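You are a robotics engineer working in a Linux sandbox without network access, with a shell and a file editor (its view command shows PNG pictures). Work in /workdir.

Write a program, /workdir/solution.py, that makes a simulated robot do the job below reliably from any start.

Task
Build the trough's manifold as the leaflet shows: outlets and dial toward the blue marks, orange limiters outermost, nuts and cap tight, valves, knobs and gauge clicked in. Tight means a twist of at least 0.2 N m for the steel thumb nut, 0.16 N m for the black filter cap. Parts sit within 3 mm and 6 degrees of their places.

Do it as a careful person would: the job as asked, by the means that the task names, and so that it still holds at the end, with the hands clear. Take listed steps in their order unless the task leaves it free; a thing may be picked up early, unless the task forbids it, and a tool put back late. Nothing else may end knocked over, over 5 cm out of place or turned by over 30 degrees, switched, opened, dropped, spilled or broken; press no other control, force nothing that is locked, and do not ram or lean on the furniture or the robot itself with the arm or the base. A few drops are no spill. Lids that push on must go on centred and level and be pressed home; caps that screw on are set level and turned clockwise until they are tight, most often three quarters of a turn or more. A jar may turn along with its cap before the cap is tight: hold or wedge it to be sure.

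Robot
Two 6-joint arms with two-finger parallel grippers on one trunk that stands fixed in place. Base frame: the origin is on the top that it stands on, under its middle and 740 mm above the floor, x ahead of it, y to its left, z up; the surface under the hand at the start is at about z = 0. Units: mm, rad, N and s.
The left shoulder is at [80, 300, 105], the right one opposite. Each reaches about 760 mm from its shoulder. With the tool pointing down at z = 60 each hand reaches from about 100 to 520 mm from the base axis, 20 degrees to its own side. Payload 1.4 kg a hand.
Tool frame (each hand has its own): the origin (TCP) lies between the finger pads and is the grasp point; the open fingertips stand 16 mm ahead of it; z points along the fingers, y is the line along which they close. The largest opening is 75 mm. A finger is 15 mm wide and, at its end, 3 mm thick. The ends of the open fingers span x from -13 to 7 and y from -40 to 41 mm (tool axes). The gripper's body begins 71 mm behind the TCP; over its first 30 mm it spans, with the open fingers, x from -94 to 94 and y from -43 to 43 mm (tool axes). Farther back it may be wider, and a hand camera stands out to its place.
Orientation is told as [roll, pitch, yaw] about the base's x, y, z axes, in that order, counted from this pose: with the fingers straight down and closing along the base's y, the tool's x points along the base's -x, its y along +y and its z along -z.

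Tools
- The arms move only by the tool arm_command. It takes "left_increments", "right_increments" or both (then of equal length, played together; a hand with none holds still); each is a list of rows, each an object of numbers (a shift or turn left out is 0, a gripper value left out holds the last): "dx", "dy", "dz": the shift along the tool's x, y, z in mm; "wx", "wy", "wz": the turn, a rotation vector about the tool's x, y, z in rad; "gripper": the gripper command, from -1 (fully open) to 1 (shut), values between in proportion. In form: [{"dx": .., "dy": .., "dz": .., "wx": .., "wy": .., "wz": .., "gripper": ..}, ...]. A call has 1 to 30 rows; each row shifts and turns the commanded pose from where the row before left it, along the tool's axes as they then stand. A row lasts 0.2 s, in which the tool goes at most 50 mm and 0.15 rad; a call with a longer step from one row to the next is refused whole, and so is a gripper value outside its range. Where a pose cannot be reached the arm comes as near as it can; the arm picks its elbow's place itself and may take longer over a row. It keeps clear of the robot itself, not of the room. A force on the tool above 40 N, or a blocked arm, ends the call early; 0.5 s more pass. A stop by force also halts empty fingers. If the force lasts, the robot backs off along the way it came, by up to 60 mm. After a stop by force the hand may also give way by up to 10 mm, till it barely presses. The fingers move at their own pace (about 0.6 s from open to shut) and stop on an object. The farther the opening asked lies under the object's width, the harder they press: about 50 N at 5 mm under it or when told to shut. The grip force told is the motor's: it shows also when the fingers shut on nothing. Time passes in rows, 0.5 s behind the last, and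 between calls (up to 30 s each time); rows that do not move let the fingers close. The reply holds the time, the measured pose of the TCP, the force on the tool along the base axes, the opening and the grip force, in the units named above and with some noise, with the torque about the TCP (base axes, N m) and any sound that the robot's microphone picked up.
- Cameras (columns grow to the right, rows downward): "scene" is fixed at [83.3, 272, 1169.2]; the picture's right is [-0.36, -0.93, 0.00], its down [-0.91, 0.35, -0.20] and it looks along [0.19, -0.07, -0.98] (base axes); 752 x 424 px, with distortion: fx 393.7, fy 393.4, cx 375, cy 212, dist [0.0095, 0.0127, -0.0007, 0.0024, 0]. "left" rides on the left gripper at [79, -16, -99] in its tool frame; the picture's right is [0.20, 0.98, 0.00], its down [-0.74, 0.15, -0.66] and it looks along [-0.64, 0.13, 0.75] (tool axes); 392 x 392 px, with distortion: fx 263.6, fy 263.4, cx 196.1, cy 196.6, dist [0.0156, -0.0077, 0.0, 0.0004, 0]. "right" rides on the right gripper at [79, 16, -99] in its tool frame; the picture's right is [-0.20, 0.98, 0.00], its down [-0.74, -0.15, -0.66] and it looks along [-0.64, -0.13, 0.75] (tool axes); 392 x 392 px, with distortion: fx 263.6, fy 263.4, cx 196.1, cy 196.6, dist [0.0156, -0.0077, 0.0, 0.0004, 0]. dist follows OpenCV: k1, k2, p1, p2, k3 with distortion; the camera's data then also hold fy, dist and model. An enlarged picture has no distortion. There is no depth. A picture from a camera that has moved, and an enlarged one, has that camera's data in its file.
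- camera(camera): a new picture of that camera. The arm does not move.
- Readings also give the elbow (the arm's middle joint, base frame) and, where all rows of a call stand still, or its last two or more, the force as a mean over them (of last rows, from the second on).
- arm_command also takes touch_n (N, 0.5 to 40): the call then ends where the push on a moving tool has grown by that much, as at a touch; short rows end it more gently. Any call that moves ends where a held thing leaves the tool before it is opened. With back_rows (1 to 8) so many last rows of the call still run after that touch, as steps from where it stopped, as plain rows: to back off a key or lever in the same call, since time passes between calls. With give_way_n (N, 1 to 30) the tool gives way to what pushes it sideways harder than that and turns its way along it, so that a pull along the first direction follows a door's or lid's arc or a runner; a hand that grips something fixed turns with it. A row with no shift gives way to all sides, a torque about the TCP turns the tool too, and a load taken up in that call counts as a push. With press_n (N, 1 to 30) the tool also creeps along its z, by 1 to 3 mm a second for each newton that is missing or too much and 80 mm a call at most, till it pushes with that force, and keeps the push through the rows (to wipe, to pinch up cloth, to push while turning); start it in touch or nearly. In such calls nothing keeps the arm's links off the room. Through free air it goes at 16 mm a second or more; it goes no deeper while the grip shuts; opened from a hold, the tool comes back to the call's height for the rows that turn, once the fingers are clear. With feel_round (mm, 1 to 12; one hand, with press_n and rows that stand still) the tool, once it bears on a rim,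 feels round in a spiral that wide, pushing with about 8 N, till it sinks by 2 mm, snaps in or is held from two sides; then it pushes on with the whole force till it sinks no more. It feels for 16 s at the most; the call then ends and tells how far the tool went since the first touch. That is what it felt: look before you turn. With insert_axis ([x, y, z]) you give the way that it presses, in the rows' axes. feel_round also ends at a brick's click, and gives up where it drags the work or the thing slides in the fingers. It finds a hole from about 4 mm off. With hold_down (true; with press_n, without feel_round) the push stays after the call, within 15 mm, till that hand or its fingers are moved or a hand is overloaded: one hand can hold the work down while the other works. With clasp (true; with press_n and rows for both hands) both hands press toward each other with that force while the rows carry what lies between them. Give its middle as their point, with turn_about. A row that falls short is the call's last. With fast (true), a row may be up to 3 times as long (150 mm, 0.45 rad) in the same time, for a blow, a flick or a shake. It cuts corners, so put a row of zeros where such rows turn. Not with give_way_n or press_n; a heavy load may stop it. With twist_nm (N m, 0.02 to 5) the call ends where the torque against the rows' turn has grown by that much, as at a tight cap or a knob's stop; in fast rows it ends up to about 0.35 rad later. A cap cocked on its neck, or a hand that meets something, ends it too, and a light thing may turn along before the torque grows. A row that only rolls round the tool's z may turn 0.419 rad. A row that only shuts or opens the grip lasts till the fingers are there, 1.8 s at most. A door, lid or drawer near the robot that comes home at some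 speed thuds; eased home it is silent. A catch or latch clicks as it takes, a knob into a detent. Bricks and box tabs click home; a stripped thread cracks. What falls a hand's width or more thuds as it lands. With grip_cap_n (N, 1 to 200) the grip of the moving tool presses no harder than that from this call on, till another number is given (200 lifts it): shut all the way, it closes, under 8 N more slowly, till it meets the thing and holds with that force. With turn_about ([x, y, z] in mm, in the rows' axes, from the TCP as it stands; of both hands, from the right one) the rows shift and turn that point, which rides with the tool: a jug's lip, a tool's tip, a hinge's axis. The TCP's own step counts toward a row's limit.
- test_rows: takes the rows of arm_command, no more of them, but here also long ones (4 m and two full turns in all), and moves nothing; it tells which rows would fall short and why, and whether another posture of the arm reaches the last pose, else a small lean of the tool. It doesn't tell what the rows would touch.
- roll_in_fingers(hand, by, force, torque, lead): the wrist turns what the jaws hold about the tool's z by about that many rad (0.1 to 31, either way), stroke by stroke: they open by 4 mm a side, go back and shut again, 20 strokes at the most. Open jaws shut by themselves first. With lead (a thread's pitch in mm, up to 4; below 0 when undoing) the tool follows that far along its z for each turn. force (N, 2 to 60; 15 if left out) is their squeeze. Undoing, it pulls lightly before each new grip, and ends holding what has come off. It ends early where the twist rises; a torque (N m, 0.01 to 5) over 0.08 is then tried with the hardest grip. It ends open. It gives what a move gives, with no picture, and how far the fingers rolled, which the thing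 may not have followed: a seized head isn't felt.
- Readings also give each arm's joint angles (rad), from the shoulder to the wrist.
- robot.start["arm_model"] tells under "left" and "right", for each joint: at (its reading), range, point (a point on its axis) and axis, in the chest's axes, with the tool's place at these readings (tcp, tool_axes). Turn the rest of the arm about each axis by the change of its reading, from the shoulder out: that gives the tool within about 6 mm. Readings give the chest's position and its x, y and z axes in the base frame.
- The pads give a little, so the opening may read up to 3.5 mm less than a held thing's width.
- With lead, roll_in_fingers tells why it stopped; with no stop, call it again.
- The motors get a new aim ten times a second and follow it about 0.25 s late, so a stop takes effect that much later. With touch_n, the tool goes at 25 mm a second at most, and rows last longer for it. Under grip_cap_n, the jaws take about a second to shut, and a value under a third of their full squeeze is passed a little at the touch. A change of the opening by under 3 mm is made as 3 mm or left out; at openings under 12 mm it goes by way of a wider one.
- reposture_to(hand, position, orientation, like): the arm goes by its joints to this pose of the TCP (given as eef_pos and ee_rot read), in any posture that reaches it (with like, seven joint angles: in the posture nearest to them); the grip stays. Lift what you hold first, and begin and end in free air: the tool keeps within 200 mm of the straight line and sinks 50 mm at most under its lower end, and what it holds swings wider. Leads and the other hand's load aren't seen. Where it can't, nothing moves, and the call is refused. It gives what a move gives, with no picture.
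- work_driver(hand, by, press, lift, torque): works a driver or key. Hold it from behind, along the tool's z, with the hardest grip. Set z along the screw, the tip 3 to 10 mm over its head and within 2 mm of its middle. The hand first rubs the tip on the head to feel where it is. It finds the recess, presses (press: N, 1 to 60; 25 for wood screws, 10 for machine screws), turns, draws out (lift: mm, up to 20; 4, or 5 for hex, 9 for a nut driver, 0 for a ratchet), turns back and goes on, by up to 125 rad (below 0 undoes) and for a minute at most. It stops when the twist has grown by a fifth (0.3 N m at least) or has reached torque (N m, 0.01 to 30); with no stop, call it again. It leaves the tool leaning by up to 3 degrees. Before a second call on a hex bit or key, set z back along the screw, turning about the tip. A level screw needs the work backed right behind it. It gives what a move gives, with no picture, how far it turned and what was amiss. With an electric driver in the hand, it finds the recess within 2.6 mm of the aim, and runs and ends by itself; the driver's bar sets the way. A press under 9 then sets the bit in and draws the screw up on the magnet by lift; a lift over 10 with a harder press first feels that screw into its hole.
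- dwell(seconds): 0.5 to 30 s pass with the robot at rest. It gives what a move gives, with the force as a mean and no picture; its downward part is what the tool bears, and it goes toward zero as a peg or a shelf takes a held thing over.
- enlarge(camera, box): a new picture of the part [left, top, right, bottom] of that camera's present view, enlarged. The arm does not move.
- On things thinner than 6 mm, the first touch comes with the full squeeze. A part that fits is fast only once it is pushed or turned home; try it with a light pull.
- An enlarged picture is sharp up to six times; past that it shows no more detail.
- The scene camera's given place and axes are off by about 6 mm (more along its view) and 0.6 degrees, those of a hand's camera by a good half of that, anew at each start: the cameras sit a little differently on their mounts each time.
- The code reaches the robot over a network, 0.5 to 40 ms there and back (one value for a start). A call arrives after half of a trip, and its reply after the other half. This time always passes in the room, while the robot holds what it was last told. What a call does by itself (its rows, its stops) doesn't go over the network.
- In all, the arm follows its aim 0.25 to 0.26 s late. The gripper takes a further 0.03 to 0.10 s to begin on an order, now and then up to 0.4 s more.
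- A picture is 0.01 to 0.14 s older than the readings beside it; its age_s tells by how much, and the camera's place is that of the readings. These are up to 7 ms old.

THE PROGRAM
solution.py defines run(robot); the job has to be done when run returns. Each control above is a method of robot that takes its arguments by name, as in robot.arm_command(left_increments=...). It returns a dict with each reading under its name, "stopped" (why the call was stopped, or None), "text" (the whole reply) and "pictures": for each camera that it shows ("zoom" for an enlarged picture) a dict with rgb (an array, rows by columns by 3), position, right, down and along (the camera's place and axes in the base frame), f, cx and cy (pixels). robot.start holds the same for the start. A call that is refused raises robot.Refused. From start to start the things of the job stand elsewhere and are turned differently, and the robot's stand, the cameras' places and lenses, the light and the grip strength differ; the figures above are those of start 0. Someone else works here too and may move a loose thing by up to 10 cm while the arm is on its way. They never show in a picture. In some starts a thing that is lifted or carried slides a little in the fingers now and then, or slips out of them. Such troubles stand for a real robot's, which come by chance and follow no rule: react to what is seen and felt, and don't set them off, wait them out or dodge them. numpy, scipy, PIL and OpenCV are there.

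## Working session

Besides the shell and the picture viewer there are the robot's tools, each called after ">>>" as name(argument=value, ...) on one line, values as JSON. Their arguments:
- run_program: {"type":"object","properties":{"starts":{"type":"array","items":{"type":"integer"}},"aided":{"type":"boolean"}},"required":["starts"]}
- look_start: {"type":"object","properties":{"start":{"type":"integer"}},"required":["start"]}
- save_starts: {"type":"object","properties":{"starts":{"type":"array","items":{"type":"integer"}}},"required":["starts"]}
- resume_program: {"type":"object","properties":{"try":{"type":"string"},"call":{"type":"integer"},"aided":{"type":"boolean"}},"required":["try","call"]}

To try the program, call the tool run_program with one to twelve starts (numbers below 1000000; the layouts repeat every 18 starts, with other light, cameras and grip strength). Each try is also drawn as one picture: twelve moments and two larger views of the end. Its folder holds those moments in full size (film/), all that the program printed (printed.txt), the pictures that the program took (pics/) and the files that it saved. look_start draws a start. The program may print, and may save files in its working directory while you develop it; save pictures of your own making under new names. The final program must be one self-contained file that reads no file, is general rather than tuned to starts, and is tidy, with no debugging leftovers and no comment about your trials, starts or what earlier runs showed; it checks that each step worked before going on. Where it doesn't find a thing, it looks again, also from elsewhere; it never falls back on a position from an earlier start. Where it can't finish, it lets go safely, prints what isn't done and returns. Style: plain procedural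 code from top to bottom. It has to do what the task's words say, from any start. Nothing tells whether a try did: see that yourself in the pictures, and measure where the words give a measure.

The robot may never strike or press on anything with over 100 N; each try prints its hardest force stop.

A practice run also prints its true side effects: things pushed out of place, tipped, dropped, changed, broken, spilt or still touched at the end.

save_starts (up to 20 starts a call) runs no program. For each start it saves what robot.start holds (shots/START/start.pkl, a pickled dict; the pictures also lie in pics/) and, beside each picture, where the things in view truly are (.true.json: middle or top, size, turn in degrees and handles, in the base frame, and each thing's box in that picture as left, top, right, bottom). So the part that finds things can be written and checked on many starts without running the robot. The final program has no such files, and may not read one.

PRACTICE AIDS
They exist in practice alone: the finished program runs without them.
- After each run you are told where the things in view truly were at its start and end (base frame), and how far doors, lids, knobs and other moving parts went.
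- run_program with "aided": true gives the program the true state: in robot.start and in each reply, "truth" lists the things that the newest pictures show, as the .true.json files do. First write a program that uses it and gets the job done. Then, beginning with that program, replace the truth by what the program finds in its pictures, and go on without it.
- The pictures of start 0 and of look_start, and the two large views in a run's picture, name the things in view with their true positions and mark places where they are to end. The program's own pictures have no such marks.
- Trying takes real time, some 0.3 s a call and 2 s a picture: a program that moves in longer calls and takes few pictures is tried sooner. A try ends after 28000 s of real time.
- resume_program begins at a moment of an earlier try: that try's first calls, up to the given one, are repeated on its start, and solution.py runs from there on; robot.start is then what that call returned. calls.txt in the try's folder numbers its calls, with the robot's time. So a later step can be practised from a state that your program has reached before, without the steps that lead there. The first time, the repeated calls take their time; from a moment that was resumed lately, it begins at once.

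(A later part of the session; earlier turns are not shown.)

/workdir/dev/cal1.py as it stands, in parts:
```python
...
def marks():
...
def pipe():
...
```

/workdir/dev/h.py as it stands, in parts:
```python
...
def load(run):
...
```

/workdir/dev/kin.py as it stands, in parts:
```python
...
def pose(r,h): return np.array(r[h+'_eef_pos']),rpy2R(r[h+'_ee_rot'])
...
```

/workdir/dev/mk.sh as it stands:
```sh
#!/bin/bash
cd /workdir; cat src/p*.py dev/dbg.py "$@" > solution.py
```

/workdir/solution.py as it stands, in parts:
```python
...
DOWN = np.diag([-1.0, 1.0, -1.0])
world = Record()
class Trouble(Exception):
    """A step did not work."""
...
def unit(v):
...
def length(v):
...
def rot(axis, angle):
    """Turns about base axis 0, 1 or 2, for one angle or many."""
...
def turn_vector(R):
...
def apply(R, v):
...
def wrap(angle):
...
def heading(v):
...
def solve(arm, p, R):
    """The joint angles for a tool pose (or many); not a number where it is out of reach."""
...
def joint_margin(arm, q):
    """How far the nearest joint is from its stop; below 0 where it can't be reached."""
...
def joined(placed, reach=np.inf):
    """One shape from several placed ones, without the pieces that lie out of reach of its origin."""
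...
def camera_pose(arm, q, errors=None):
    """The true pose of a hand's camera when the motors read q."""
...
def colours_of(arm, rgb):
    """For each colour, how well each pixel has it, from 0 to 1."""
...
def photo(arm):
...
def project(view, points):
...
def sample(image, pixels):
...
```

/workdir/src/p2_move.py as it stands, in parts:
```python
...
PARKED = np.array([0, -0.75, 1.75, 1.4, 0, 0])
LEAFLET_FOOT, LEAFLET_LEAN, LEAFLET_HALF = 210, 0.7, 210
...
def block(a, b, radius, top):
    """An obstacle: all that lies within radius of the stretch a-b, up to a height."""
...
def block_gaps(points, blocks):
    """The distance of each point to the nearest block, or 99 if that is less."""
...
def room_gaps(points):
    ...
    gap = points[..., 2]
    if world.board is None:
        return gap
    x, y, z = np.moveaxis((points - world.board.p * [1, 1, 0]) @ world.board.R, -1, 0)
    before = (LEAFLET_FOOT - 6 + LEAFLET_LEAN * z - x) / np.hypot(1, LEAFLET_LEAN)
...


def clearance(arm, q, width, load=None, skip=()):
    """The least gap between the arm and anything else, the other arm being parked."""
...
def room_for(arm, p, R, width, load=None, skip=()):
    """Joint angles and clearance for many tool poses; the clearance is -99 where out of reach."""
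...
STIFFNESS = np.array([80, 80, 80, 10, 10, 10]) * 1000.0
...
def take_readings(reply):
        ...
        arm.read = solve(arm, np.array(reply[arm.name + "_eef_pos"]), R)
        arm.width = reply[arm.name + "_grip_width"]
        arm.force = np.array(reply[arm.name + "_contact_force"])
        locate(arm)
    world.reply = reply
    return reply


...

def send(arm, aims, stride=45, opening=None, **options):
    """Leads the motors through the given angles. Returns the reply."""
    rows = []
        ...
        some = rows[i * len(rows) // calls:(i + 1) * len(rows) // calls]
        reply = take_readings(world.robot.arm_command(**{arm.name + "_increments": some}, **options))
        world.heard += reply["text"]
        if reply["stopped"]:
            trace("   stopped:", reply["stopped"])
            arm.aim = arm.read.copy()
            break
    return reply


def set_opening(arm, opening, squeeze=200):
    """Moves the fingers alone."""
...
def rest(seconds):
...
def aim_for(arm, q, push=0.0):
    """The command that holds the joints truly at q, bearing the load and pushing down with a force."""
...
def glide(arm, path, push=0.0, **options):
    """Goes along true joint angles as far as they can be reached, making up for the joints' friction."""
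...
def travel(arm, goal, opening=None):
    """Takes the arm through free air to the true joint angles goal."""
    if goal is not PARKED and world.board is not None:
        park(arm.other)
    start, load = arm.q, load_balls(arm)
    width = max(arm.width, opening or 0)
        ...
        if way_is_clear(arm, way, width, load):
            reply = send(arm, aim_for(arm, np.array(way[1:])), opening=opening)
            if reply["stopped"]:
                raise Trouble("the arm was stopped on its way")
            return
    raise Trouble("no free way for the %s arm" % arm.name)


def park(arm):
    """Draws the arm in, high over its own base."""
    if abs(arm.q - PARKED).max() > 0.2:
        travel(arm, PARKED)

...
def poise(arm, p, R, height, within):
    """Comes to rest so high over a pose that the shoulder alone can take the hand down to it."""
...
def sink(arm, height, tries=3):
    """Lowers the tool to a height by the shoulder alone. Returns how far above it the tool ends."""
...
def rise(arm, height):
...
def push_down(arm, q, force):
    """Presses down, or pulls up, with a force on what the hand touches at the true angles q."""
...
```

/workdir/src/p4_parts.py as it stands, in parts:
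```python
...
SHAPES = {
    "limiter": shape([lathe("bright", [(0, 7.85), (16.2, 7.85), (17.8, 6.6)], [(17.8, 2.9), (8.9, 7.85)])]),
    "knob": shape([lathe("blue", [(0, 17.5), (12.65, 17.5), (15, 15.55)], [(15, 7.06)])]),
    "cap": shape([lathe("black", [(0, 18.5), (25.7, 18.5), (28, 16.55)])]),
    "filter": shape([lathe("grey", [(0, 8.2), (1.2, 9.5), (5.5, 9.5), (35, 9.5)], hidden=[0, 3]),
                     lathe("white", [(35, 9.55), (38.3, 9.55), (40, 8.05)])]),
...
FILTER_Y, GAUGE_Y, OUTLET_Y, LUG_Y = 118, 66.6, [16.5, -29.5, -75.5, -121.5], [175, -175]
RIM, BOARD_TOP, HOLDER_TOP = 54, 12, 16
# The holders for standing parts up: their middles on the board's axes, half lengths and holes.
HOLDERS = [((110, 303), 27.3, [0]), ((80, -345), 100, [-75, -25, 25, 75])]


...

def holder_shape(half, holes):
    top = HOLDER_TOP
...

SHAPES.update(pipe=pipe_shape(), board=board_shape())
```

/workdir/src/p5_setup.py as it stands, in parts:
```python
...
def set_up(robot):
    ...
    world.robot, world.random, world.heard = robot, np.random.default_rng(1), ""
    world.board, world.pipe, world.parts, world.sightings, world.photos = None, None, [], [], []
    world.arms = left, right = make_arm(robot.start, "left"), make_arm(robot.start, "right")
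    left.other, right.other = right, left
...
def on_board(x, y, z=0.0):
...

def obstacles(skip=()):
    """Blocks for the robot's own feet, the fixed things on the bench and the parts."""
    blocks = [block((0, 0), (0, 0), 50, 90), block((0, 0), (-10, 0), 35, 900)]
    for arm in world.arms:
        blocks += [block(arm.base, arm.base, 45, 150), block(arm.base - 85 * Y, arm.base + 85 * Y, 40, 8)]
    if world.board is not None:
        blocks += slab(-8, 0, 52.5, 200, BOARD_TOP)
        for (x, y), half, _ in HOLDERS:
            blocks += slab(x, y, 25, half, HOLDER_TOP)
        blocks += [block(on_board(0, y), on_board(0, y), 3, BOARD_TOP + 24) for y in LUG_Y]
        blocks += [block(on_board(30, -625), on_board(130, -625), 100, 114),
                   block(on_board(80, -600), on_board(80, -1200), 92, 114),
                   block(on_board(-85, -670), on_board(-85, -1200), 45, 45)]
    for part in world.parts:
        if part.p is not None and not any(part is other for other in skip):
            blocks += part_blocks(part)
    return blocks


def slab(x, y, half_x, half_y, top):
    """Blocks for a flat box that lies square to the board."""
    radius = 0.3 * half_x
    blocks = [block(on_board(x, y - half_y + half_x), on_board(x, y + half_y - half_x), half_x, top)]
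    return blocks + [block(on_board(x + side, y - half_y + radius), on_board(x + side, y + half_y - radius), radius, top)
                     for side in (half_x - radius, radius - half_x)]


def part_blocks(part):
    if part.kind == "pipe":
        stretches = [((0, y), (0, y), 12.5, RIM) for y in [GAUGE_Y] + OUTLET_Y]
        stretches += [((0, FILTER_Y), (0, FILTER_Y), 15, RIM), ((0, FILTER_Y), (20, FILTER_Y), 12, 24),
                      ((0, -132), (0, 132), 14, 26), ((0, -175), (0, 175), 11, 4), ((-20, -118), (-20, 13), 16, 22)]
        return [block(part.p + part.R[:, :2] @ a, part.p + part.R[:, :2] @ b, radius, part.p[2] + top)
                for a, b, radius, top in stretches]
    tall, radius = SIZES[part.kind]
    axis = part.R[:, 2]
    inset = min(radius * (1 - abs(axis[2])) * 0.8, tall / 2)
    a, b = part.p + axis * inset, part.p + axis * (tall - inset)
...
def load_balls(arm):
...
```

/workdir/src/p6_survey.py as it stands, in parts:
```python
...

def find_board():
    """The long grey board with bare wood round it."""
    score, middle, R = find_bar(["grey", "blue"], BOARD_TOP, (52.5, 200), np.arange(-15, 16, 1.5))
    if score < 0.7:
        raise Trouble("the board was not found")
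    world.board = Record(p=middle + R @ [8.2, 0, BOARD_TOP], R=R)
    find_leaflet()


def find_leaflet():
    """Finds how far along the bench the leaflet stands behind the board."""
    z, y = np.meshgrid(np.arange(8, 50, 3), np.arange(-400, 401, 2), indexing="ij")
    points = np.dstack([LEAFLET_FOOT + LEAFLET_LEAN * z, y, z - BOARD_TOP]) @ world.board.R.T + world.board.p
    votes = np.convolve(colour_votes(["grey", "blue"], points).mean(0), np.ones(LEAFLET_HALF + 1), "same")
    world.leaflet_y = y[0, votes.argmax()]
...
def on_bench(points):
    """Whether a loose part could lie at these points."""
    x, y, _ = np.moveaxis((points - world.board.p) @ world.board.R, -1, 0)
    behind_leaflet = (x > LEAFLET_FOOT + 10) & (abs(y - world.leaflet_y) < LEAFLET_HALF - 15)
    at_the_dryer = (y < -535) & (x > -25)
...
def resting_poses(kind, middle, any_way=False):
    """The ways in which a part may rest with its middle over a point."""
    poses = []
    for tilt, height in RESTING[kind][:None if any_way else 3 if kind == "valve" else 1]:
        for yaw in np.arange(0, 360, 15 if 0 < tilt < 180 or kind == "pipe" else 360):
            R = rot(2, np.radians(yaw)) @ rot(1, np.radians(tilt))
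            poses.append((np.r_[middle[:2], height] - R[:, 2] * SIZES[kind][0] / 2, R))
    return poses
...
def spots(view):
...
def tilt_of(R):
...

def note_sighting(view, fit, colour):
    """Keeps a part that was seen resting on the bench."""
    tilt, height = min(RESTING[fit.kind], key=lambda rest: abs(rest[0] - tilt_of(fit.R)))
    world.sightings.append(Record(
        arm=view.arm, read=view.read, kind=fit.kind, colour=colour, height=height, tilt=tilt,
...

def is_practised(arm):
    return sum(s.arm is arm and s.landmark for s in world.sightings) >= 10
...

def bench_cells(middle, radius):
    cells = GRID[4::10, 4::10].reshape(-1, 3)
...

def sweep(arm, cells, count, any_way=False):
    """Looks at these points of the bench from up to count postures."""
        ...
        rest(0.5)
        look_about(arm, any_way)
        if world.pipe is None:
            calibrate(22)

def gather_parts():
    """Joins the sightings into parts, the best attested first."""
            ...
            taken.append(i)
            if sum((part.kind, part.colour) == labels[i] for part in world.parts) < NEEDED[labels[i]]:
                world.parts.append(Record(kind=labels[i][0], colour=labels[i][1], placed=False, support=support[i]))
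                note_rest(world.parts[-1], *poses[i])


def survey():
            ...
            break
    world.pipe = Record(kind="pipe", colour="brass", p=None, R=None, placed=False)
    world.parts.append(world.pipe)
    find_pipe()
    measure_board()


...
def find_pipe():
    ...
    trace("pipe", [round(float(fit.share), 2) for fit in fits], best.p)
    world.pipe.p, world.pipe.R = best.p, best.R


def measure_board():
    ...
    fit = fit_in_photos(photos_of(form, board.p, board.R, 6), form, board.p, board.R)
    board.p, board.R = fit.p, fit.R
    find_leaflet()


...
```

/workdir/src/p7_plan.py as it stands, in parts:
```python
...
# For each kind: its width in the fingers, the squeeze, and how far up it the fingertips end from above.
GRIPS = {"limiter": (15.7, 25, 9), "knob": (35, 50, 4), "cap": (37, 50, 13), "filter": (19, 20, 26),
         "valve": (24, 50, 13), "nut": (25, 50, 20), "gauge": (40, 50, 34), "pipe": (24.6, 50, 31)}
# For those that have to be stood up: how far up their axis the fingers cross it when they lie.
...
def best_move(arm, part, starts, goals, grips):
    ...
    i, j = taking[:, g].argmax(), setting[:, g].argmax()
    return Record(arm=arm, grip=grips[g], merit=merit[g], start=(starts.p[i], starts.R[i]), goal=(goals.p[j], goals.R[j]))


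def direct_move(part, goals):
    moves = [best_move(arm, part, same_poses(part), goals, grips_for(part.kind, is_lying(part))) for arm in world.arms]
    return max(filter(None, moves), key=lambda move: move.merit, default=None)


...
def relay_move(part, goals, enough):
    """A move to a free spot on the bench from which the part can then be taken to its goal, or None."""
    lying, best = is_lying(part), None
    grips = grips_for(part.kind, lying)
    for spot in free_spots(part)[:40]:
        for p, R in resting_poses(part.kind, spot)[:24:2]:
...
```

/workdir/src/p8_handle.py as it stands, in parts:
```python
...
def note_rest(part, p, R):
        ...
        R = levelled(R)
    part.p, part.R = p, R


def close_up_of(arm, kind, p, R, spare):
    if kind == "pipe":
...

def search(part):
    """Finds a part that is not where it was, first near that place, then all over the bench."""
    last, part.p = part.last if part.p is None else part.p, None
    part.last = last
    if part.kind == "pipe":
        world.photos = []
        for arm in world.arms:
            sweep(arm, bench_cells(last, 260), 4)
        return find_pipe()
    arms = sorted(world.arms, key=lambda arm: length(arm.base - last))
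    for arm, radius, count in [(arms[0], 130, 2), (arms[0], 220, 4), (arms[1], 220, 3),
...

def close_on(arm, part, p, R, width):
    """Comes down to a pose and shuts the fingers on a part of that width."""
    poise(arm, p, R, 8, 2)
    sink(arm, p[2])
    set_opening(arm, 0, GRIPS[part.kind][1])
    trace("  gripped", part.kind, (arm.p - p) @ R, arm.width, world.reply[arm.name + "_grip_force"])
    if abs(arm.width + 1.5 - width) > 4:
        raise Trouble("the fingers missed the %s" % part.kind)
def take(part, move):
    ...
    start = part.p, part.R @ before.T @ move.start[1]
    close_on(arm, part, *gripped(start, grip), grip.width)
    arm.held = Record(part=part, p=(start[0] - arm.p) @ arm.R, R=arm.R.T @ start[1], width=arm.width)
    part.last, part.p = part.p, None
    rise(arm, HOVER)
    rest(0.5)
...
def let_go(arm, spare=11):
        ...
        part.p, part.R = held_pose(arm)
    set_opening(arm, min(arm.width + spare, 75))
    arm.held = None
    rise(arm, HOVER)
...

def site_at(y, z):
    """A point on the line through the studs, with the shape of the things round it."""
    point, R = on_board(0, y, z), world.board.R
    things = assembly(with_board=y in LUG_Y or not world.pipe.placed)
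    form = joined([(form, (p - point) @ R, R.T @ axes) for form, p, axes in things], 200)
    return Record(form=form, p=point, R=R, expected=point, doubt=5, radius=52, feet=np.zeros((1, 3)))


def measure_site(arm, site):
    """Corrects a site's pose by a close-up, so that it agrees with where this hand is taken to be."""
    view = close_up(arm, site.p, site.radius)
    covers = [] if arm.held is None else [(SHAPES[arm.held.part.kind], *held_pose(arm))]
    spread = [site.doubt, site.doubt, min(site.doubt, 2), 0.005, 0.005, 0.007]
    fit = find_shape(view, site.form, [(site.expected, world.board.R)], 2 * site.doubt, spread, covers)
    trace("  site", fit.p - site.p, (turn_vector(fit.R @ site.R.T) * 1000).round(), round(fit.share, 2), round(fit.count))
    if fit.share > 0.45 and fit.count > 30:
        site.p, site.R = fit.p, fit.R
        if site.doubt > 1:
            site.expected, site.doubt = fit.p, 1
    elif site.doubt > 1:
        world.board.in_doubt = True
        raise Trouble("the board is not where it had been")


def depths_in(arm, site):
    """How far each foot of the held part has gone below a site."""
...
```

```bash
cd /workdir; cp -r src /tmp/src_ctx4; python - <<'E'
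import re
def sub(f, a, b, n=1):
    s=open(f).read()
    assert s.count(a)>=1, (f,a)
    if n==1: assert s.count(a)==1, (f,a,s.count(a))
    open(f,'w').write(s.replace(a,b))
f='src/p2_move.py'
sub(f,'''    if world.board is None:
        return gap
    x, y, z = np.moveaxis((points - world.board.p * [1, 1, 0]) @ world.board.R, -1, 0)''','''    if world.bench is None:
        return gap
    x, y, z = np.moveaxis((points - world.bench.p) @ world.bench.R, -1, 0)''')
sub(f,'''    world.reply = reply
    return reply
''','''    world.reply = reply
    world.heard += reply["text"]
''')
sub(f,'''    """Leads the motors through the given angles. Returns the reply."""''','''    """Leads the motors through the given angles."""''')
sub(f,'''def send(arm, aims, stride=45, opening=None, **options):''','''def send(arm, aims, stride=45, opening=None):''')
sub(f,'''        reply = take_readings(world.robot.arm_command(**{arm.name + "_increments": some}, **options))
        world.heard += reply["text"]
        if reply["stopped"]:
            trace("   stopped:", reply["stopped"])
            arm.aim = arm.read.copy()
            break
    return reply
''','''        take_readings(world.robot.arm_command(**{arm.name + "_increments": some}))
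        if world.reply["stopped"]:
            arm.aim = arm.read.copy()
            raise Trouble(world.reply["stopped"])
''')
sub(f,'''    if goal is not PARKED and world.board is not None:
        park(arm.other)
''','''    if joint_margin(arm, goal) < -0.03:
        raise Trouble("a pose is out of reach")
    if goal is not PARKED and world.bench is not None:
        park(arm.other)
''')
sub(f,'''            reply = send(arm, aim_for(arm, np.array(way[1:])), opening=opening)
            if reply["stopped"]:
                raise Trouble("the arm was stopped on its way")
            return
''','''            return send(arm, aim_for(arm, np.array(way[1:])), opening=opening)
''')
f='src/p4_parts.py'
s=open(f).read()
s=s[:s.index('def holder_shape')]+s[s.index('SHAPES.update'):]
s=s.replace('''# The holders for standing parts up: their middles on the board's axes, half lengths and holes.
HOLDERS = [((110, 303), 27.3, [0]), ((80, -345), 100, [-75, -25, 25, 75])]
''','''# The two holder blocks beside the board: x, y and half their length.
HOLDERS = [(110, 303, 27.3), (80, -345, 100)]
''')
open(f,'w').write(s)
f='src/p5_setup.py'
sub(f,'''    world.board, world.pipe, world.parts, world.sightings, world.photos = None, None, [], [], []
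''','''    world.bench, world.board, world.pipe = None, None, None
    world.parts, world.sightings, world.photos = [], [], []
''')
s=open(f).read()
a=s.index('def obstacles'); b=s.index('def part_blocks')
s=s[:a]+'''def obstacles(skip=()):
    """Blocks for the robot's own feet, the fixed things on the bench and the parts."""
    blocks = [block((0, 0), (0, 0), 50, 90), block((0, 0), (-10, 0), 35, 900)]
    for arm in world.arms:
        blocks += [block(arm.base, arm.base, 45, 150), block(arm.base - 85 * Y, arm.base + 85 * Y, 40, 8)]
    if world.bench is not None:
        blocks += slabs() + [block(on_board(0, y), on_board(0, y), 3, BOARD_TOP + 24) for y in LUG_Y]
        blocks += blocks_at(world.bench, NEIGHBOURS)
    for part in world.parts:
        if part.p is not None and not any(part is other for other in skip):
            blocks += part_blocks(part)
    return blocks


def blocks_at(pose, stretches):
    """Blocks from stretches (a, b, radius, top) that are given in the axes of a pose."""
    return [block(pose.p + pose.R[:, :2] @ a, pose.p + pose.R[:, :2] @ b, radius, pose.p[2] + top)
            for a, b, radius, top in stretches]


def flat_box(x, y, half_x, half_y, top):
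    """Stretches that fill a box and its corners."""
    return [((x + side, y - half_y + radius), (x + side, y + half_y - radius), radius, top)
            for side, radius in ((0, half_x), (0.7 * half_x, 0.3 * half_x), (-0.7 * half_x, 0.3 * half_x))]


def slabs():
    """Blocks for the board and the holders."""
    holders = [stretch for x, y, half in HOLDERS for stretch in flat_box(x, y, 25, half, HOLDER_TOP)]
    return blocks_at(world.board, flat_box(-8, 0, 52.5, 200, 0)) + blocks_at(world.bench, holders)


def ground_under(point):
    return max([b[5] for b in slabs() if block_gaps(point * [1, 1, 0], [b]) < 0], default=0)


'''+s[b:]
s=s.replace('''        return [block(part.p + part.R[:, :2] @ a, part.p + part.R[:, :2] @ b, radius, part.p[2] + top)
                for a, b, radius, top in stretches]
''','''        return blocks_at(part, stretches)
''')
open(f,'w').write(s)
f='src/p4_parts.py'
sub(f,'''HOLDERS = [(110, 303, 27.3), (80, -345, 100)]
''','''HOLDERS = [(110, 303, 27.3), (80, -345, 100)]
# The things of the next workplace, to the right: stretches with their radius and height.
NEIGHBOURS = [((30, -625), (130, -625), 100, 114), ((80, -600), (80, -1200), 92, 114),
              ((-85, -670), (-85, -1200), 45, 45)]
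''')
f='src/p6_survey.py'
sub(f,'''    score, middle, R = find_bar(["grey", "blue"], BOARD_TOP, (52.5, 200), np.arange(-15, 16, 1.5))
    if score < 0.7:
        raise Trouble("the board was not found")
    world.board = Record(p=middle + R @ [8.2, 0, BOARD_TOP], R=R)
    find_leaflet()


def find_leaflet():
    """Finds how far along the bench the leaflet stands behind the board."""
    z, y = np.meshgrid(np.arange(8, 50, 3), np.arange(-400, 401, 2), indexing="ij")
    points = np.dstack([LEAFLET_FOOT + LEAFLET_LEAN * z, y, z - BOARD_TOP]) @ world.board.R.T + world.board.p
''','''    colours = ["grey", "blue"] + ["brass"] * (world.pipe is not None and world.pipe.placed)
    score, middle, R = find_bar(colours, BOARD_TOP, (52.5, 200), np.arange(-30, 31, 1.5))
    if score < 0.7:
        raise Trouble("the board was not found")
    world.board = Record(p=middle + R @ [8.2, 0, BOARD_TOP], R=R, in_doubt=False)


def find_bench():
    """Takes the workplace's axes from the board, and finds where the leaflet stands behind it."""
    world.bench = Record(p=world.board.p * [1, 1, 0], R=world.board.R)
    z, y = np.meshgrid(np.arange(8, 50, 3), np.arange(-400, 401, 2), indexing="ij")
    points = np.dstack([LEAFLET_FOOT + LEAFLET_LEAN * z, y, z]) @ world.bench.R.T + world.bench.p
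''')
sub(f,'''        park(arm)
    find_board()
''','''        park(arm)
    find_board()
    find_bench()
''')
sub(f,'''np.moveaxis((points - world.board.p) @ world.board.R, -1, 0)
    behind_leaflet''','''np.moveaxis((points - world.bench.p) @ world.bench.R, -1, 0)
    behind_leaflet''')
sub(f,'''    poses = []
    for tilt, height in RESTING''','''    poses, ground = [], ground_under(middle) if any_way else 0
    for tilt, height in RESTING''')
sub(f,'''np.r_[middle[:2], height] - R''','''np.r_[middle[:2], ground + height] - R''')
sub(f,'''def note_sighting(view, fit, colour):
    """Keeps a part that was seen resting on the bench."""
    tilt, height = min(RESTING[fit.kind], key=lambda rest: abs(rest[0] - tilt_of(fit.R)))
''','''def note_sighting(view, fit, colour, any_way):
    """Keeps a part that was seen at rest."""
    tilt, height = min(RESTING[fit.kind], key=lambda rest: abs(rest[0] - tilt_of(fit.R)))
    height += ground_under(middle_of(fit.kind, fit.p, fit.R)) if any_way else 0
''')
s=open(f).read()
a=s.index('def is_practised'); b=s.index('def bench_cells')
s=s[:a]+'''def is_known(point):
    return any(length((middle_of(part.kind, part.p, part.R) - point)[:2]) < 12
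               for part in world.parts if part.p is not None and part.kind != "pipe")


def look_about(arm, sought=None):
    """Takes a photo, and a close-up of each spot in it that may be a part, or the sought part."""
    view = photo(arm)
    world.photos.append(view)
    practised = sought or sum(s.arm is arm and s.landmark for s in world.sightings) >= 10
    places = [(colour, place) for _, colour, place in spots(view)
              if not sought or colour == sought.colour and not is_known(place)]
    for colour, place in places[:10]:
        close = close_up(arm, place, 38)
        fit = identify(close, KINDS_BY_COLOUR[colour], place, 5 if practised else 20, bool(sought))
        if is_clear(fit):
            note_sighting(close, fit, colour, bool(sought))


'''+s[b:]
s=s.replace('def sweep(arm, cells, count, any_way=False):','def sweep(arm, cells, count, sought=None):')
s=s.replace('''        look_about(arm, any_way)
        if world.pipe is None:''','''        look_about(arm, sought)
        if not sought:''')
s=s.replace('''            find_board()
        gather_parts()''','''            find_board()
            find_bench()
        gather_parts()''')
s=s.replace('''    world.pipe = Record(kind="pipe", colour="brass", p=None, R=None, placed=False)
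    world.parts.append(world.pipe)
    find_pipe()
    measure_board()
''','''    for (kind, colour), count in [*NEEDED.items(), (("pipe", "brass"), 1)]:
        while len(loose_parts(kind, colour)) < count:
            trace("missing", kind, colour)
            world.parts.append(Record(kind=kind, colour=colour, p=None, last=world.bench.p, placed=False))
    world.pipe = world.parts[-1]
    measure_board()
    find_bench()
    find_pipe()
''')
s=s.replace('''            if sum((part.kind, part.colour) == labels[i] for part in world.parts) < NEEDED[labels[i]]:
                world.parts.append(Record(kind=labels[i][0], colour=labels[i][1], placed=False, support=support[i]))
                note_rest(world.parts[-1], *poses[i])
''','''            if len(loose_parts(*labels[i])) < NEEDED[labels[i]]:
                world.parts.append(Record(kind=labels[i][0], colour=labels[i][1], placed=False))
                note_rest(world.parts[-1], *poses[i])
                trace("part", *labels[i], world.parts[-1].p, round(tilt_of(poses[i][1])), round(support[i]))
''')
s=s.replace('''def gather_parts():''','''def loose_parts(kind, colour):
    return [part for part in world.parts if (part.kind, part.colour) == (kind, colour) and not part.placed]


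def gather_parts():''')
s=s.replace('''    board.p, board.R = fit.p, fit.R
    find_leaflet()
''','''    trace("board", fit.p, fit.R[:, 0] * 1000, fit.share)
    board.p, board.R = fit.p, fit.R
''')
open(f,'w').write(s)
f='src/p7_plan.py'
sub(f,'''    return Record(arm=arm, grip=grips[g], merit=merit[g], start=(starts.p[i], starts.R[i]), goal=(goals.p[j], goals.R[j]))


def direct_move(part, goals):
    moves = [best_move(arm, part, same_poses(part), goals, grips_for(part.kind, is_lying(part))) for arm in world.arms]
    return max(filter(None, moves), key=lambda move: move.merit, default=None)
''','''    return Record(arm=arm, part=part, grip=grips[g], merit=merit[g],
                  start=(starts.p[i], starts.R[i]), goal=(goals.p[j], goals.R[j]))


def best_of(moves):
    return max(filter(None, moves), key=lambda move: move.merit, default=None)


def direct_move(part, goals):
    grips = grips_for(part.kind, is_lying(part))
    return best_of(best_move(arm, part, same_poses(part), goals, grips) for arm in world.arms)
''')
sub(f,'''    lying, best = is_lying(part), None
    grips = grips_for(part.kind, lying)
''','''    best = None
''')
sub(f,'''"nut": (25, 50, 20)''','''"nut": (25, 45, 22)''')
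sub(f,'''"cap": (37, 50, 13)''','''"cap": (37, 24, 13)''')
f='src/p8_handle.py'
sub(f,'''    arm.held = Record(part=part, p=(start[0] - arm.p) @ arm.R, R=arm.R.T @ start[1], width=arm.width)
    part.last, part.p = part.p, None
''','''    arm.held = Record(part=part, p=(start[0] - arm.p) @ arm.R, R=arm.R.T @ start[1], width=arm.width, origin=start)
    part.p = None
''')
sub(f,'''    last, part.p = part.last if part.p is None else part.p, None
    part.last = last
    if part.kind == "pipe":
        world.photos = []
        for arm in world.arms:
            sweep(arm, bench_cells(last, 260), 4)
        return find_pipe()
''','''    last = part.last
    if part.kind == "pipe":
        photograph(last)
        return find_pipe()
''')
sub(f,'''def search(part):''','''def lose(part, last):
    """Notes that a part is somewhere near the place where it last was."""
    part.p, part.last = None, last * [1, 1, 0]


def photograph(point):
    """Takes new photos of the bench round a point."""
    world.photos = []
    for arm in world.arms:
        sweep(arm, bench_cells(point, 300), 4, world.pipe)


def search(part):''')
sub(f,'''        search(part)
        raise Trouble("the %s was not where it had been" % part.kind)''','''        lose(part, part.p)
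        raise Trouble("the %s is not where it had been" % part.kind)''')
s=open(f).read()
a=s.index('def site_at'); b=s.index('def depths_in')
s=s[:a]+'''def site_at(y, z):
    """A point on the line through the studs, with the shape of the things round it."""
    point, R = on_board(0, y, z), world.board.R
    things = assembly(with_board=y in LUG_Y or not world.pipe.placed)
    form = joined([(form, (p - point) @ R, R.T @ axes) for form, p, axes in things], 200)
    return Record(form=form, p=point, R=R, expected=point, doubt=5, radius=52, feet=np.zeros((1, 3)))


def measure_site(arm, site, cover):
    """Corrects a site's pose by a close-up, so that it agrees with where this hand is taken to be."""
    view = close_up(arm, site.p, site.radius)
    spread = [site.doubt, site.doubt, min(site.doubt, 2), 0.005, 0.005, 0.007]
    fit = find_shape(view, site.form, [(site.expected, world.board.R)], 2 * site.doubt, spread, [cover])
    trace("  site", fit.p - site.p, (turn_vector(fit.R @ site.R.T) * 1000).round(), round(fit.share, 2), round(fit.count))
    if fit.share > 0.45 and fit.count > 30:
        site.p, site.R = fit.p, fit.R
        if site.doubt > 1:
            site.expected, site.doubt = fit.p, 1
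    elif site.doubt > 1:
        world.board.in_doubt = True
        raise Trouble("the board is not where it had been")


'''+s[b:]
s=s.replace('''            measure_site(arm, site)
''','''            measure_site(arm, site, (SHAPES[arm.held.part.kind], *held_pose(arm)))
''')
open(f,'w').write(s)
E
cat > src/p9_job.py <<'E'


# ---------------------------------------------------------------- setting parts on their sites

# For each kind, from the board's top: the rim that its foot passes, how far past it the hand takes it,
# where the foot then rests, and where it sits in the end.
HEIGHTS = {"pipe": (24, 24, 0, 0), "nut": (24, 10, 11.5, 4.3), "filter": (53, 18, 26, 26), "cap": (53, 4, 48.7, 44),
           "limiter": (54, 6, 26, 26), "valve": (54, 6, 46, 45), "knob": (82, 8, 73, 72), "gauge": (54, 6, 46, 45)}


def stand(part, y, height):
    """Notes that a part stands upright on the line through the studs."""
    yaw = heading(part.R[:, 0]) if part.kind == "gauge" else heading(world.board.R[:, 0])
    part.seat, part.p, part.R = (y, height), on_board(0, y, height), rot(2, yaw)


def seen_standing(arm, part):
    """Sees a part against the things round its site. Returns its foot as this hand sees it, or None."""
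    (y, height), (_, _, loose, home) = part.seat, HEIGHTS[part.kind]
    site = site_at(y, height)
    measure_site(arm, site, (SHAPES[part.kind], part.p, part.R))
    fit = seen_at(arm, part.kind, site.p, part.R, 5, [(site.form, site.p, site.R)], 3)
    ray = unit(fit.p - camera_pose(arm, arm.read)[0])
    off = fit.p - site.p
    off -= ray * (off[:2] @ ray[:2]) / (ray[:2] @ ray[:2] + 0.05)
    trace("  stands", off, round(height + off[2], 1), round(tilt_of(fit.R), 1), round(np.degrees(heading(fit.R[:, 0] @ site.R)), 1))
    if fit.share > 0.45 and fit.colour > 0.3 and length(off[:2]) < 2.5 and home - 3 < height + off[2] < loose + 3:
        part.R = world.board.R @ site.R.T @ fit.R
        stand(part, y, height + off[2])
        return site.p + off[2] * Z


def check_standing(arm, part):
    """Makes sure that a part stands on its site, if need be with a look from straight above."""
    if seen_standing(arm, part) is None and seen_standing(look_at(part.p, 150), part) is None:
        lose(part, part.p)
        raise Trouble("the %s does not stand in its place" % part.kind)


def set_on(step):
    """Brings a part to its site and lets go of it there."""
    rim, depth, loose, _ = HEIGHTS[step.kind]
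    move = fetch(loose_parts(step.kind, step.colour), spun(on_board(0, step.y, rim - depth), world.board.R))
    set_in(move.arm, site_at(step.y, rim), move.goal[1], depth)
    let_go(move.arm)
    step.part = move.part
    stand(step.part, step.y, loose)
    check_standing(move.arm, step.part)


def set_pipe_on(step):
    """Sets the pipe over both studs, its outlets toward the blue marks."""
    pipe, (rim, depth, _, _) = world.pipe, HEIGHTS["pipe"]
    move = fetch([pipe], only(world.board.p, world.board.R))
    site = site_at(0, rim)
    site.radius, site.feet = 150, np.outer(LUG_Y, Y)
    set_in(move.arm, site, world.board.R, depth)
    let_go(move.arm)
    stand(pipe, 0, 0)
    for y in LUG_Y:
        arm, site = look_at(on_board(0, y, 10), 170, from_way=unit(Z - 0.7 * X)), site_at(y, 0)
        site.radius = 80
        measure_site(arm, site, (SHAPES["pipe"], pipe.p, pipe.R))
        form = joined([(SHAPES["pipe"], -y * Y, np.eye(3))])
        fit = find_shape(close_up(arm, site.p, 80), form, [(site.p, site.R)], 8, [4, 4, 2, 0.01, 0.01, 0.02])
        trace("  lug", fit.p - site.p, round(fit.share, 2), round(fit.count))
        if fit.share < 0.45 or length(fit.p - site.p) > 4.5:
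            raise Trouble("the pipe does not lie over both studs")
    step.part = pipe


# ---------------------------------------------------------------- screwing and pressing

YAW_STEP = 0.1
# For each threaded kind: its pitch, the turn in rad that is more than enough, and the twist in N m that it needs.
THREADS = {"nut": (1.0, 70, 0.2), "cap": (1.5, 35, 0.16)}


def grip_point(part, foot):
    return foot + (GRIPS[part.kind][2] + 16) * Z


def turning_runs(part, foot, width):
    """The runs of yaws through which an open hand can turn clockwise round a standing part."""
    runs, p = [], grip_point(part, foot)
    for arm in world.arms:
        yaws = heading(p - arm.base) + np.arange(2, -2.01, -YAW_STEP)
        q, gap = room_for(arm, p, rot(2, yaws) @ DOWN, width + 11, skip=[part])
        margin = joint_margin(arm, q)
        ends = np.flatnonzero(np.diff(np.r_[False, (gap > 1.5) & (margin > 0.04), False]))
        ease = np.minimum(gap / 9, 1) + np.minimum(margin / 0.3, 1) - length(p - arm.base) / 500
        runs += [Record(arm=arm, yaws=yaws[a:b], ease=ease[a:b]) for a, b in ends.reshape(-1, 2)]
    if not runs:
        raise Trouble("no hand can reach the %s from above" % part.kind)
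    return runs


def come_over(arm, part, yaw, width):
    """Brings the open hand over a standing part and sees it. Returns the point at which to grip it."""
    come_near(arm, grip_point(part, part.p), rot(2, yaw) @ DOWN, width + 11)
    foot = seen_standing(arm, part)
    if foot is None:
        check_standing(look_at(part.p, 150), part)
        raise Trouble("the %s was not seen from the hand" % part.kind)
    return grip_point(part, foot)


def twist_of(arm):
    """The twist against a clockwise turn in N m, as told and as the lag of the roll joint shows it."""
    return np.array([world.reply[arm.name + "_ft_torque"][2], (arm.aim - arm.read)[5] * STIFFNESS[5] / 1000])


def turn_stroke(arm, part, p, yaws, lowest):
    """Turns the open hand back, grips and turns clockwise. Returns how often the twist was felt to be enough."""
    (width, squeeze, _), (pitch, _, needed) = GRIPS[part.kind], THREADS[part.kind]
    glide(arm, solve(arm, p, rot(2, np.r_[yaws[yaws > heading(-arm.R[:, 0] @ rot(2, yaws.mean())) + yaws.mean()][::-1],
                                          yaws[1:3]]) @ DOWN))
    idle, felt = twist_of(arm), 0
    shut_on(arm, part, width)
    for piece in np.array_split(yaws[3:], len(yaws) // 9 + 1):
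        p[2] = max(p[2] - pitch * len(piece) * YAW_STEP / (2 * np.pi), lowest)
        try:
            glide(arm, solve(arm, p, rot(2, piece) @ DOWN), push=2)
        except Trouble as trouble:
            trace("   stop", trouble)
            felt += 1
            break
        trace("   twist", (twist_of(arm) - idle) * 100, idle * 100, arm.p - p)
        felt += (twist_of(arm) - idle).min() > 1.1 * needed
        if felt == 2:
            break
    set_opening(arm, width + 11)
    return felt


def screw_tight(part):
    """Turns a nut or the cap down until it sits on its seat and the twist is enough."""
    width, home, enough = GRIPS[part.kind][0], HEIGHTS[part.kind][3], THREADS[part.kind][1]
    runs = turning_runs(part, on_board(0, part.seat[0], home), width)
    run = max(runs, key=lambda run: len(run.yaws) + run.ease.mean())
    arm, yaws = run.arm, run.yaws
    trace("screw", part.kind, arm.name, len(yaws))
    if len(yaws) < 8:
        raise Trouble("there is no room to turn the %s" % part.kind)
    p = come_over(arm, part, yaws[len(yaws) // 2], width)
    lowest, felt = p[2] - part.seat[1] + home, 0
    come_down(arm, p, rot(2, yaws[len(yaws) // 2]) @ DOWN)
    for _ in range(int(enough / YAW_STEP / (len(yaws) - 3))):
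        felt += turn_stroke(arm, part, p, yaws, lowest)
        if felt >= 2:
            break
    let_go(arm, 0)
    stand(part, part.seat[0], home + (p[2] - lowest))
    check_standing(arm, part)
    if felt < 2 or part.seat[1] > home + 1.8:
        raise Trouble("the %s is not tight" % part.kind)


def press_home(arm, part):
    """Presses the gripped part down until it clicks, tries it with a light pull and lets go."""
    q, world.heard = arm.q.copy(), ""
    for force in (8, 14, 20, 25, 30, 34):
        push_down(arm, q, force)
        clicked = "snap" in world.heard or "click" in world.heard
        if clicked:
            break
    push_down(arm, q, 0)
    q, height = arm.q.copy(), arm.p[2]
    push_down(arm, q, -3)
    fast = arm.p[2] - height < 3.5
    trace("  pressed", force, clicked, round(arm.p[2] - height, 1))
    push_down(arm, q, 0)
    let_go(arm)
    if not (clicked or fast):
        raise Trouble("the %s did not click in" % part.kind)
    check_standing(arm, part)


def click_in(part):
    """Grips a valve or knob from above and presses it home."""
    width = GRIPS[part.kind][0]
    run = max(turning_runs(part, part.p, width), key=lambda run: run.ease.max())
    yaw = run.yaws[run.ease.argmax()]
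    come_down(run.arm, come_over(run.arm, part, yaw, width), rot(2, yaw) @ DOWN)
    shut_on(run.arm, part, width)
    press_home(run.arm, part)


# ---------------------------------------------------------------- the gauge

def find_dial(gauge):
    """Looks at one face of the standing gauge, and makes its x point out of the white dial."""
    head = gauge.p + 42 * Z
    arm = look_at(head, 170, from_way=unit(0.8 * Z - gauge.R[:, 0] * np.sign(gauge.R[0, 0] + 1e-9)))
    foot = seen_standing(arm, gauge)
    if foot is None:
        raise Trouble("the gauge was not seen")
    view = close_up(arm, foot + 42 * Z, 30)
    side = unit(view.p - head) @ gauge.R[:, 0]
    face = apply(rot(0, np.arange(12) * np.pi / 6), [10.8 * np.sign(side), 0, 9])
    pixels = project(view, foot + 42 * Z + face @ gauge.R.T)
    white = sample(colours_of(arm, view.rgb)["white"], pixels[None]).mean()
    trace("  dial", round(side, 2), round(white, 2))
    if abs(side) < 0.3:
        raise Trouble("the gauge's face was not seen")
    if (white > 0.4) != (side > 0):
        gauge.R = gauge.R @ rot(2, np.pi)


def dial_miss(gauge):
    """The turn that would bring the dial toward the blue marks."""
    return wrap(heading(-world.board.R[:, 0]) - heading(gauge.R[:, 0]))


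def gauge_grips(gauge):
    """The ways to grip the standing gauge across its faces or its rim, and how far each can turn it."""
    grips = []
    for width, quarter in ((21.4, 1), (40, 0)):
        for run in turning_runs(gauge, gauge.p, 40):
            for yaw in heading(gauge.R[:, 0]) + np.arange(quarter - 6, 7, 2) * np.pi / 2:
                if run.yaws[-1] <= yaw <= run.yaws[0]:
                    for miss in dial_miss(gauge) + np.array([-2, 0, 2]) * np.pi:
                        by = np.clip(yaw + miss, run.yaws[-1], run.yaws[0]) - yaw
                        cost = 9 * abs(miss - by) + 0.1 * abs(by) + width / 100 - 0.1 * run.ease.mean()
                        grips.append(Record(arm=run.arm, yaw=yaw, width=width, by=by, cost=cost))
    if not grips:
        raise Trouble("no hand can turn the gauge")
    return grips


def aim_gauge(gauge):
    """Turns the gauge in its socket until the dial faces the marks, then presses it home."""
    find_dial(gauge)
    for _ in range(6):
        grip = min(gauge_grips(gauge), key=lambda grip: grip.cost)
        arm, before = grip.arm, dial_miss(gauge)
        p = come_over(arm, gauge, grip.yaw, grip.width)
        trace("gauge", arm.name, round(grip.yaw, 2), grip.width, round(grip.by, 2), round(before, 3), round(dial_miss(gauge), 3))
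        come_down(arm, p, rot(2, grip.yaw - wrap(dial_miss(gauge) - before)) @ DOWN)
        shut_on(arm, gauge, grip.width)
        if abs(dial_miss(gauge)) < 0.04:
            press_home(arm, gauge)
            break
        yaws = grip.yaw + np.linspace(0, grip.by, int(abs(grip.by) / YAW_STEP) + 2)
        glide(arm, solve(arm, p, rot(2, yaws[1:]) @ DOWN))
        gauge.R = rot(2, grip.by + wrap(dial_miss(gauge) - before)) @ gauge.R
        let_go(arm)
    else:
        raise Trouble("the gauge does not turn")
    find_dial(gauge)
    if abs(dial_miss(gauge)) > 0.08:
        raise Trouble("the dial does not face the marks")


# ---------------------------------------------------------------- the job

def leaflet_steps():
    order = [("pipe", "brass", 0)] + [("nut", "grey", y) for y in LUG_Y]
    order += [("filter", "grey", FILTER_Y), ("cap", "black", FILTER_Y)]
    order += [("limiter", colour, y) for colour, y in zip(("orange", "green", "green", "orange"), OUTLET_Y)]
    order += [("valve", "grey", y) for y in OUTLET_Y] + [("knob", "blue", y) for y in OUTLET_Y]
    order += [("gauge", "black", GAUGE_Y)]
    return [Record(kind=kind, colour=colour, y=y, part=None) for kind, colour, y in order]


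def do_step(step):
    """Sets a part on its site, unless it stands there already, and fastens it."""
    if step.part is None or step.part.p is None:
        set_pipe_on(step) if step.kind == "pipe" else set_on(step)
    if step.kind in THREADS:
        screw_tight(step.part)
    elif step.kind in ("valve", "knob"):
        click_in(step.part)
    elif step.kind == "gauge":
        aim_gauge(step.part)
    stand(step.part, step.y, HEIGHTS[step.kind][3])
    step.part.placed = True


def find_board_again():
    """Finds the board with all that stands on it after it has been moved."""
    before = world.board
    photograph(before.p)
    find_board()
    measure_board()
    for part in world.parts:
        if part.p is not None and part.seat and length(part.p - before.p - before.R @ np.r_[0, part.seat]) < 1:
            part.p, part.R = on_board(0, *part.seat), world.board.R @ before.R.T @ part.R


def free_hands():
    """Leaves both hands empty and in free air; what is still held goes back to where it was taken."""
    for arm in world.arms:
        if arm.held and is_empty(arm):
            lose(arm.held.part, arm.p)
            arm.held = None
        if clearance(arm, arm.q, arm.width, load_balls(arm)) < 15:
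            rise(arm, HOVER) if arm.held else let_go(arm)
        if arm.held:
            lay_down(arm, *arm.held.origin)


def persist(action, *arguments):
    """Does something, and begins it anew from a safe state where it goes wrong."""
    for attempt in range(8):
        try:
            if attempt:
                free_hands()
                if world.board is not None and world.board.in_doubt:
                    find_board_again()
            return action(*arguments)
        except Trouble as trouble:
            print("Setback:", trouble)
    raise Trouble("too many setbacks")


def stand_clear():
    free_hands()
    for arm in world.arms:
        park(arm)


def run(robot):
    set_up(robot)
    steps = leaflet_steps()
    try:
        persist(survey)
        while steps:
            persist(do_step, steps[0])
            steps.pop(0)
        print("The manifold is built.")
    except Trouble:
        print("Not done:", ", ".join("%s %s" % (step.colour, step.kind) for step in steps))
    try:
        persist(stand_clear)
    except Trouble:
        print("The hands could not be drawn back.")
E
python - <<'E'
def sub(f, a, b):
    s=open(f).read()
    assert s.count(a)==1, (f,a,s.count(a))
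    open(f,'w').write(s.replace(a,b))
f='/workdir/src/p8_handle.py'
sub(f,'''def close_on(arm, part, p, R, width):
    """Comes down to a pose and shuts the fingers on a part of that width."""
    poise(arm, p, R, 8, 2)
    sink(arm, p[2])
    set_opening(arm, 0, GRIPS[part.kind][1])
    trace("  gripped", part.kind, (arm.p - p) @ R, arm.width, world.reply[arm.name + "_grip_force"])
''','''def come_down(arm, p, R):
    poise(arm, p, R, 8, 2)
    sink(arm, p[2])
    trace("  down", (arm.p - p) @ R)


def shut_on(arm, part, width):
    """Shuts the fingers and checks that they have met something of that width."""
    set_opening(arm, 0, GRIPS[part.kind][1])
    trace("  gripped", part.kind, arm.width, world.reply[arm.name + "_grip_force"])
''')
sub(f,'''    close_on(arm, part, *gripped(start, grip), grip.width)
''','''    come_down(arm, *gripped(start, grip))
    shut_on(arm, part, grip.width)
''')
sub(f,'''    part.p, part.R = p, R


def close_up_of''','''    part.p, part.R, part.seat = p, R, None


def close_up_of''')
sub(f,'''    set_opening(arm, min(arm.width + spare, 75))
''','''    set_opening(arm, min(arm.width + spare, 75))
''')
f='/workdir/src/p6_survey.py'
sub(f,'''    world.pipe.p, world.pipe.R = best.p, best.R
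''','''    note_rest(world.pipe, best.p, best.R)
''')
E
cat > dev/dbg.py <<'E'


# ================= development only
import pickle, time, os, glob, traceback
np.set_printoptions(precision=1, suppress=True, linewidth=200)
LOG, MOVES = [], []
_out = open('trace.txt', 'w', buffering=1)
_print = print
def trace(*a): _print(*a, file=_out)
def print(*a): _print(*a); trace('!!', *a, '@', world.reply['t'], 'pic', len(LOG))
_view_of = view_of
def view_of(arm, picture):
    v = _view_of(arm, picture)
    pic = dict(picture); pic['rgb'] = cv2.imencode('.jpg', picture['rgb'], [cv2.IMWRITE_JPEG_QUALITY, 97, cv2.IMWRITE_JPEG_SAMPLING_FACTOR, cv2.IMWRITE_JPEG_SAMPLING_FACTOR_444])[1]
    LOG.append(dict(arm=arm.name, pic=pic, width=arm.width, errors=arm.errors.copy(), wood=arm.wood.copy(), t=world.reply['t'], tag=getattr(world, 'tag', None),
                    held=arm.held and (arm.held.part.kind, arm.held.p, arm.held.R)))
    v.index = len(LOG) - 1
    return v
_close_up = close_up
def close_up(*a, **k):
    v = _close_up(*a, **k); LOG[-1]['range'] = v.range
    return v
_find_shape = find_shape
def find_shape(view, form, poses, within, spread, covers=(), tries=3):
    fit = _find_shape(view, form, poses, within, spread, covers, tries)
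    LOG[view.index].setdefault('fits', []).append(dict(form=form, poses=poses if len(poses) < 12 else poses[:1], within=within, spread=spread, covers=covers, fit=fit, cam=(view.p, view.R, view.tool_p, view.tool_R)))
    if world.pipe is not None: _out.write('#%d' % view.index)
    return fit
_take_readings = take_readings
def take_readings(reply):
    _take_readings(reply)
    MOVES.append(dict({k: v for k, v in reply.items() if k != 'pictures'}, aims=[a.aim for a in world.arms], reads=[a.read for a in world.arms], tag=getattr(world, 'tag', None)))
    for l in reply['text'].split('\n'):
        if l.startswith('heard'): trace('   ', l)
def frozen():
    return {k: v for k, v in vars(world).items() if k not in ('robot', 'photos', 'heard')}
def save():
    pickle.dump(dict(world=frozen(), log=LOG, moves=MOVES), open('log.pkl', 'wb'))
def _key(r): return np.r_[r['t'], r['left_eef_pos'], r['right_eef_pos']]
def checkpoint(name):
    rest(0.5)
    run = os.path.basename(os.getcwd())
    trace('=== CHECKPOINT', name, 't', world.reply['t'], 'cpu', round(time.process_time()))
    pickle.dump((_key(world.reply), pickle.dumps(frozen())), open(f'/workdir/ck/{run}_{name}.pkl', 'wb'))
def begin(robot):
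    """True if resumed"""
    if robot.start.get('t', 0) < 1:
        set_up(robot); return False
    found = [(pickle.load(open(f, 'rb')), f) for f in sorted(glob.glob('/workdir/ck/*_%s_*.pkl' % os.path.basename(os.getcwd()).split('_')[1]))[::-1]]
    (key, data), f = min(found, key=lambda x: length(x[0][0] - _key(robot.start)))
    _print('resumed', f, length(key - _key(robot.start)).round(1))
    assert length(key - _key(robot.start)) < 3
    vars(world).update(pickle.loads(data)); world.robot = robot; world.photos = []; world.heard = ''
    take_readings(robot.start)
    return True
LIMIT = 99
def run(robot):
    try:
        if not begin(robot):
            world.steps = leaflet_steps(); persist(survey)
        done = 0
        while world.steps and done < LIMIT:
            checkpoint('%02d%s' % (18 - len(world.steps), world.steps[0].kind))
            persist(do_step, world.steps[0]); world.steps.pop(0); done += 1
        checkpoint('%02dend' % (18 - len(world.steps)))
        print('BUILT' if not world.steps else 'LIMIT')
    except Trouble:
        print('NOT DONE', len(world.steps), world.steps[0].kind)
    except Exception:
        print(traceback.format_exc()[-700:])
    finally:
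        save()
    try: persist(stand_clear)
    except Trouble: print('not clear')
E
rm ck/*; dev/mk.sh; python -c "
import ast;ast.parse(open('solution.py').read())"; python -m pyflakes solution.py 2>&1 | head; df -h /workdir | tail -1; du -sh runs
```

```text
python3.13: No module named pyflakes
/dev/vda        252G  3.6G   78G   5% /
2.1G	runs
```

```bash
cd /workdir; python - <<'E'
def sub(f, a, b):
    s=open(f).read()
    assert s.count(a)==1, (f,a,s.count(a))
    open(f,'w').write(s.replace(a,b))
f='src/p9_job.py'
sub(f,'''    glide(arm, solve(arm, p, rot(2, np.r_[yaws[yaws > heading(-arm.R[:, 0] @ rot(2, yaws.mean())) + yaws.mean()][::-1],
                                          yaws[1:3]]) @ DOWN))
''','''    path = solve(arm, p, rot(2, yaws) @ DOWN)
    glide(arm, np.vstack([path[path[:, 5] < arm.q[5]][::-1], path[:3]]))
''')
sub(f,'''    let_go(arm, 0)
''','''    let_go(arm)
''')
sub(f,'''        if abs(dial_miss(gauge)) < 0.04:
            press_home(arm, gauge)
            break
        yaws =''','''        yaws =''')
sub(f,''' @ gauge.R
        let_go(arm)
''',''' @ gauge.R
        if abs(dial_miss(gauge)) < 0.02:
            press_home(arm, gauge)
            break
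        let_go(arm)
''')
sub('src/p8_handle.py','''    set_opening(arm, min(arm.width + spare, 75))
''','''    if arm.squeeze > 4:
        set_opening(arm, min(arm.width + spare, 75))
''')
sub('src/p8_handle.py','''arm.width, world.reply[arm.name + "_grip_force"])''','''arm.width, arm.squeeze)''')
sub('src/p2_move.py','''        arm.width = reply[arm.name + "_grip_width"]
        arm.force = np.array(reply[arm.name + "_contact_force"])
''','''        arm.width, arm.squeeze = reply[arm.name + "_grip_width"], reply[arm.name + "_grip_force"]
''')
E
dev/mk.sh; cat > dev/lint.py <<'E'
"""poor man's pyflakes: undefined globals, unused globals and locals"""
import ast,sys,builtins,symtable
f=sys.argv[1] if len(sys.argv)>1 else '/workdir/solution.py'
src=open(f).read();t=symtable.symtable(src,f,'exec')
defined={s.get_name() for s in t.get_symbols() if s.is_assigned() or s.is_imported() or s.is_namespace()}
used={s.get_name() for s in t.get_symbols() if s.is_referenced()}
def walk(tb):
    for c in tb.get_children():
        free={s.get_name() for cc in allc(c) for s in cc.get_symbols() if s.is_free()}
        for s in c.get_symbols():
            n=s.get_name()
            if s.is_global() and s.is_referenced():
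                used.add(n)
                if n not in defined and not hasattr(builtins,n): print('undefined',n,'in',c.get_name())
            if s.is_local() and not s.is_referenced() and n not in free and n!='_' and n[0]!='.' and c.get_type()=='function': print('unused local',n,'in',c.get_name())
        walk(c)
def allc(tb):
    for c in tb.get_children():
        yield c; yield from allc(c)
walk(t);print('unused globals',sorted(defined-used))
E
python dev/lint.py
```

```text
unused local width in hand_balls
unused local x in hand_balls
unused local z in hand_balls
unused local radius in hand_balls
unused local gap in hand_balls
unused local drawn_in in travel
unused local hidden in lathe
unused local reach in joined
unused local smooth in slopes_of
unused local directions in slide_search
unused local maps in colour_share
unused local spread in find_shape
unused local colour in pipe_shape
unused local corners in pipe_shape
unused local p in make_arm
unused local pose in blocks_at
unused local x in flat_box
unused local y in flat_box
unused local half_y in flat_box
unused local top in flat_box
unused local point in ground_under
unused local radii in would_show
unused local key in genexpr
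unused local kind in loose_parts
unused local colour in loose_parts
unused local b in gather_parts
unused local form in fit_in_photos
unused local R in fit_in_photos
unused local spread in fit_in_photos
unused local way in find_pipe
unused local first in find_pipe
unused local costs in look_at
unused local tall in grips_for
unused local ease in turning_runs
unused local squeeze in turn_stroke
unused globals ['jacobian', 'run', 'swing']
```

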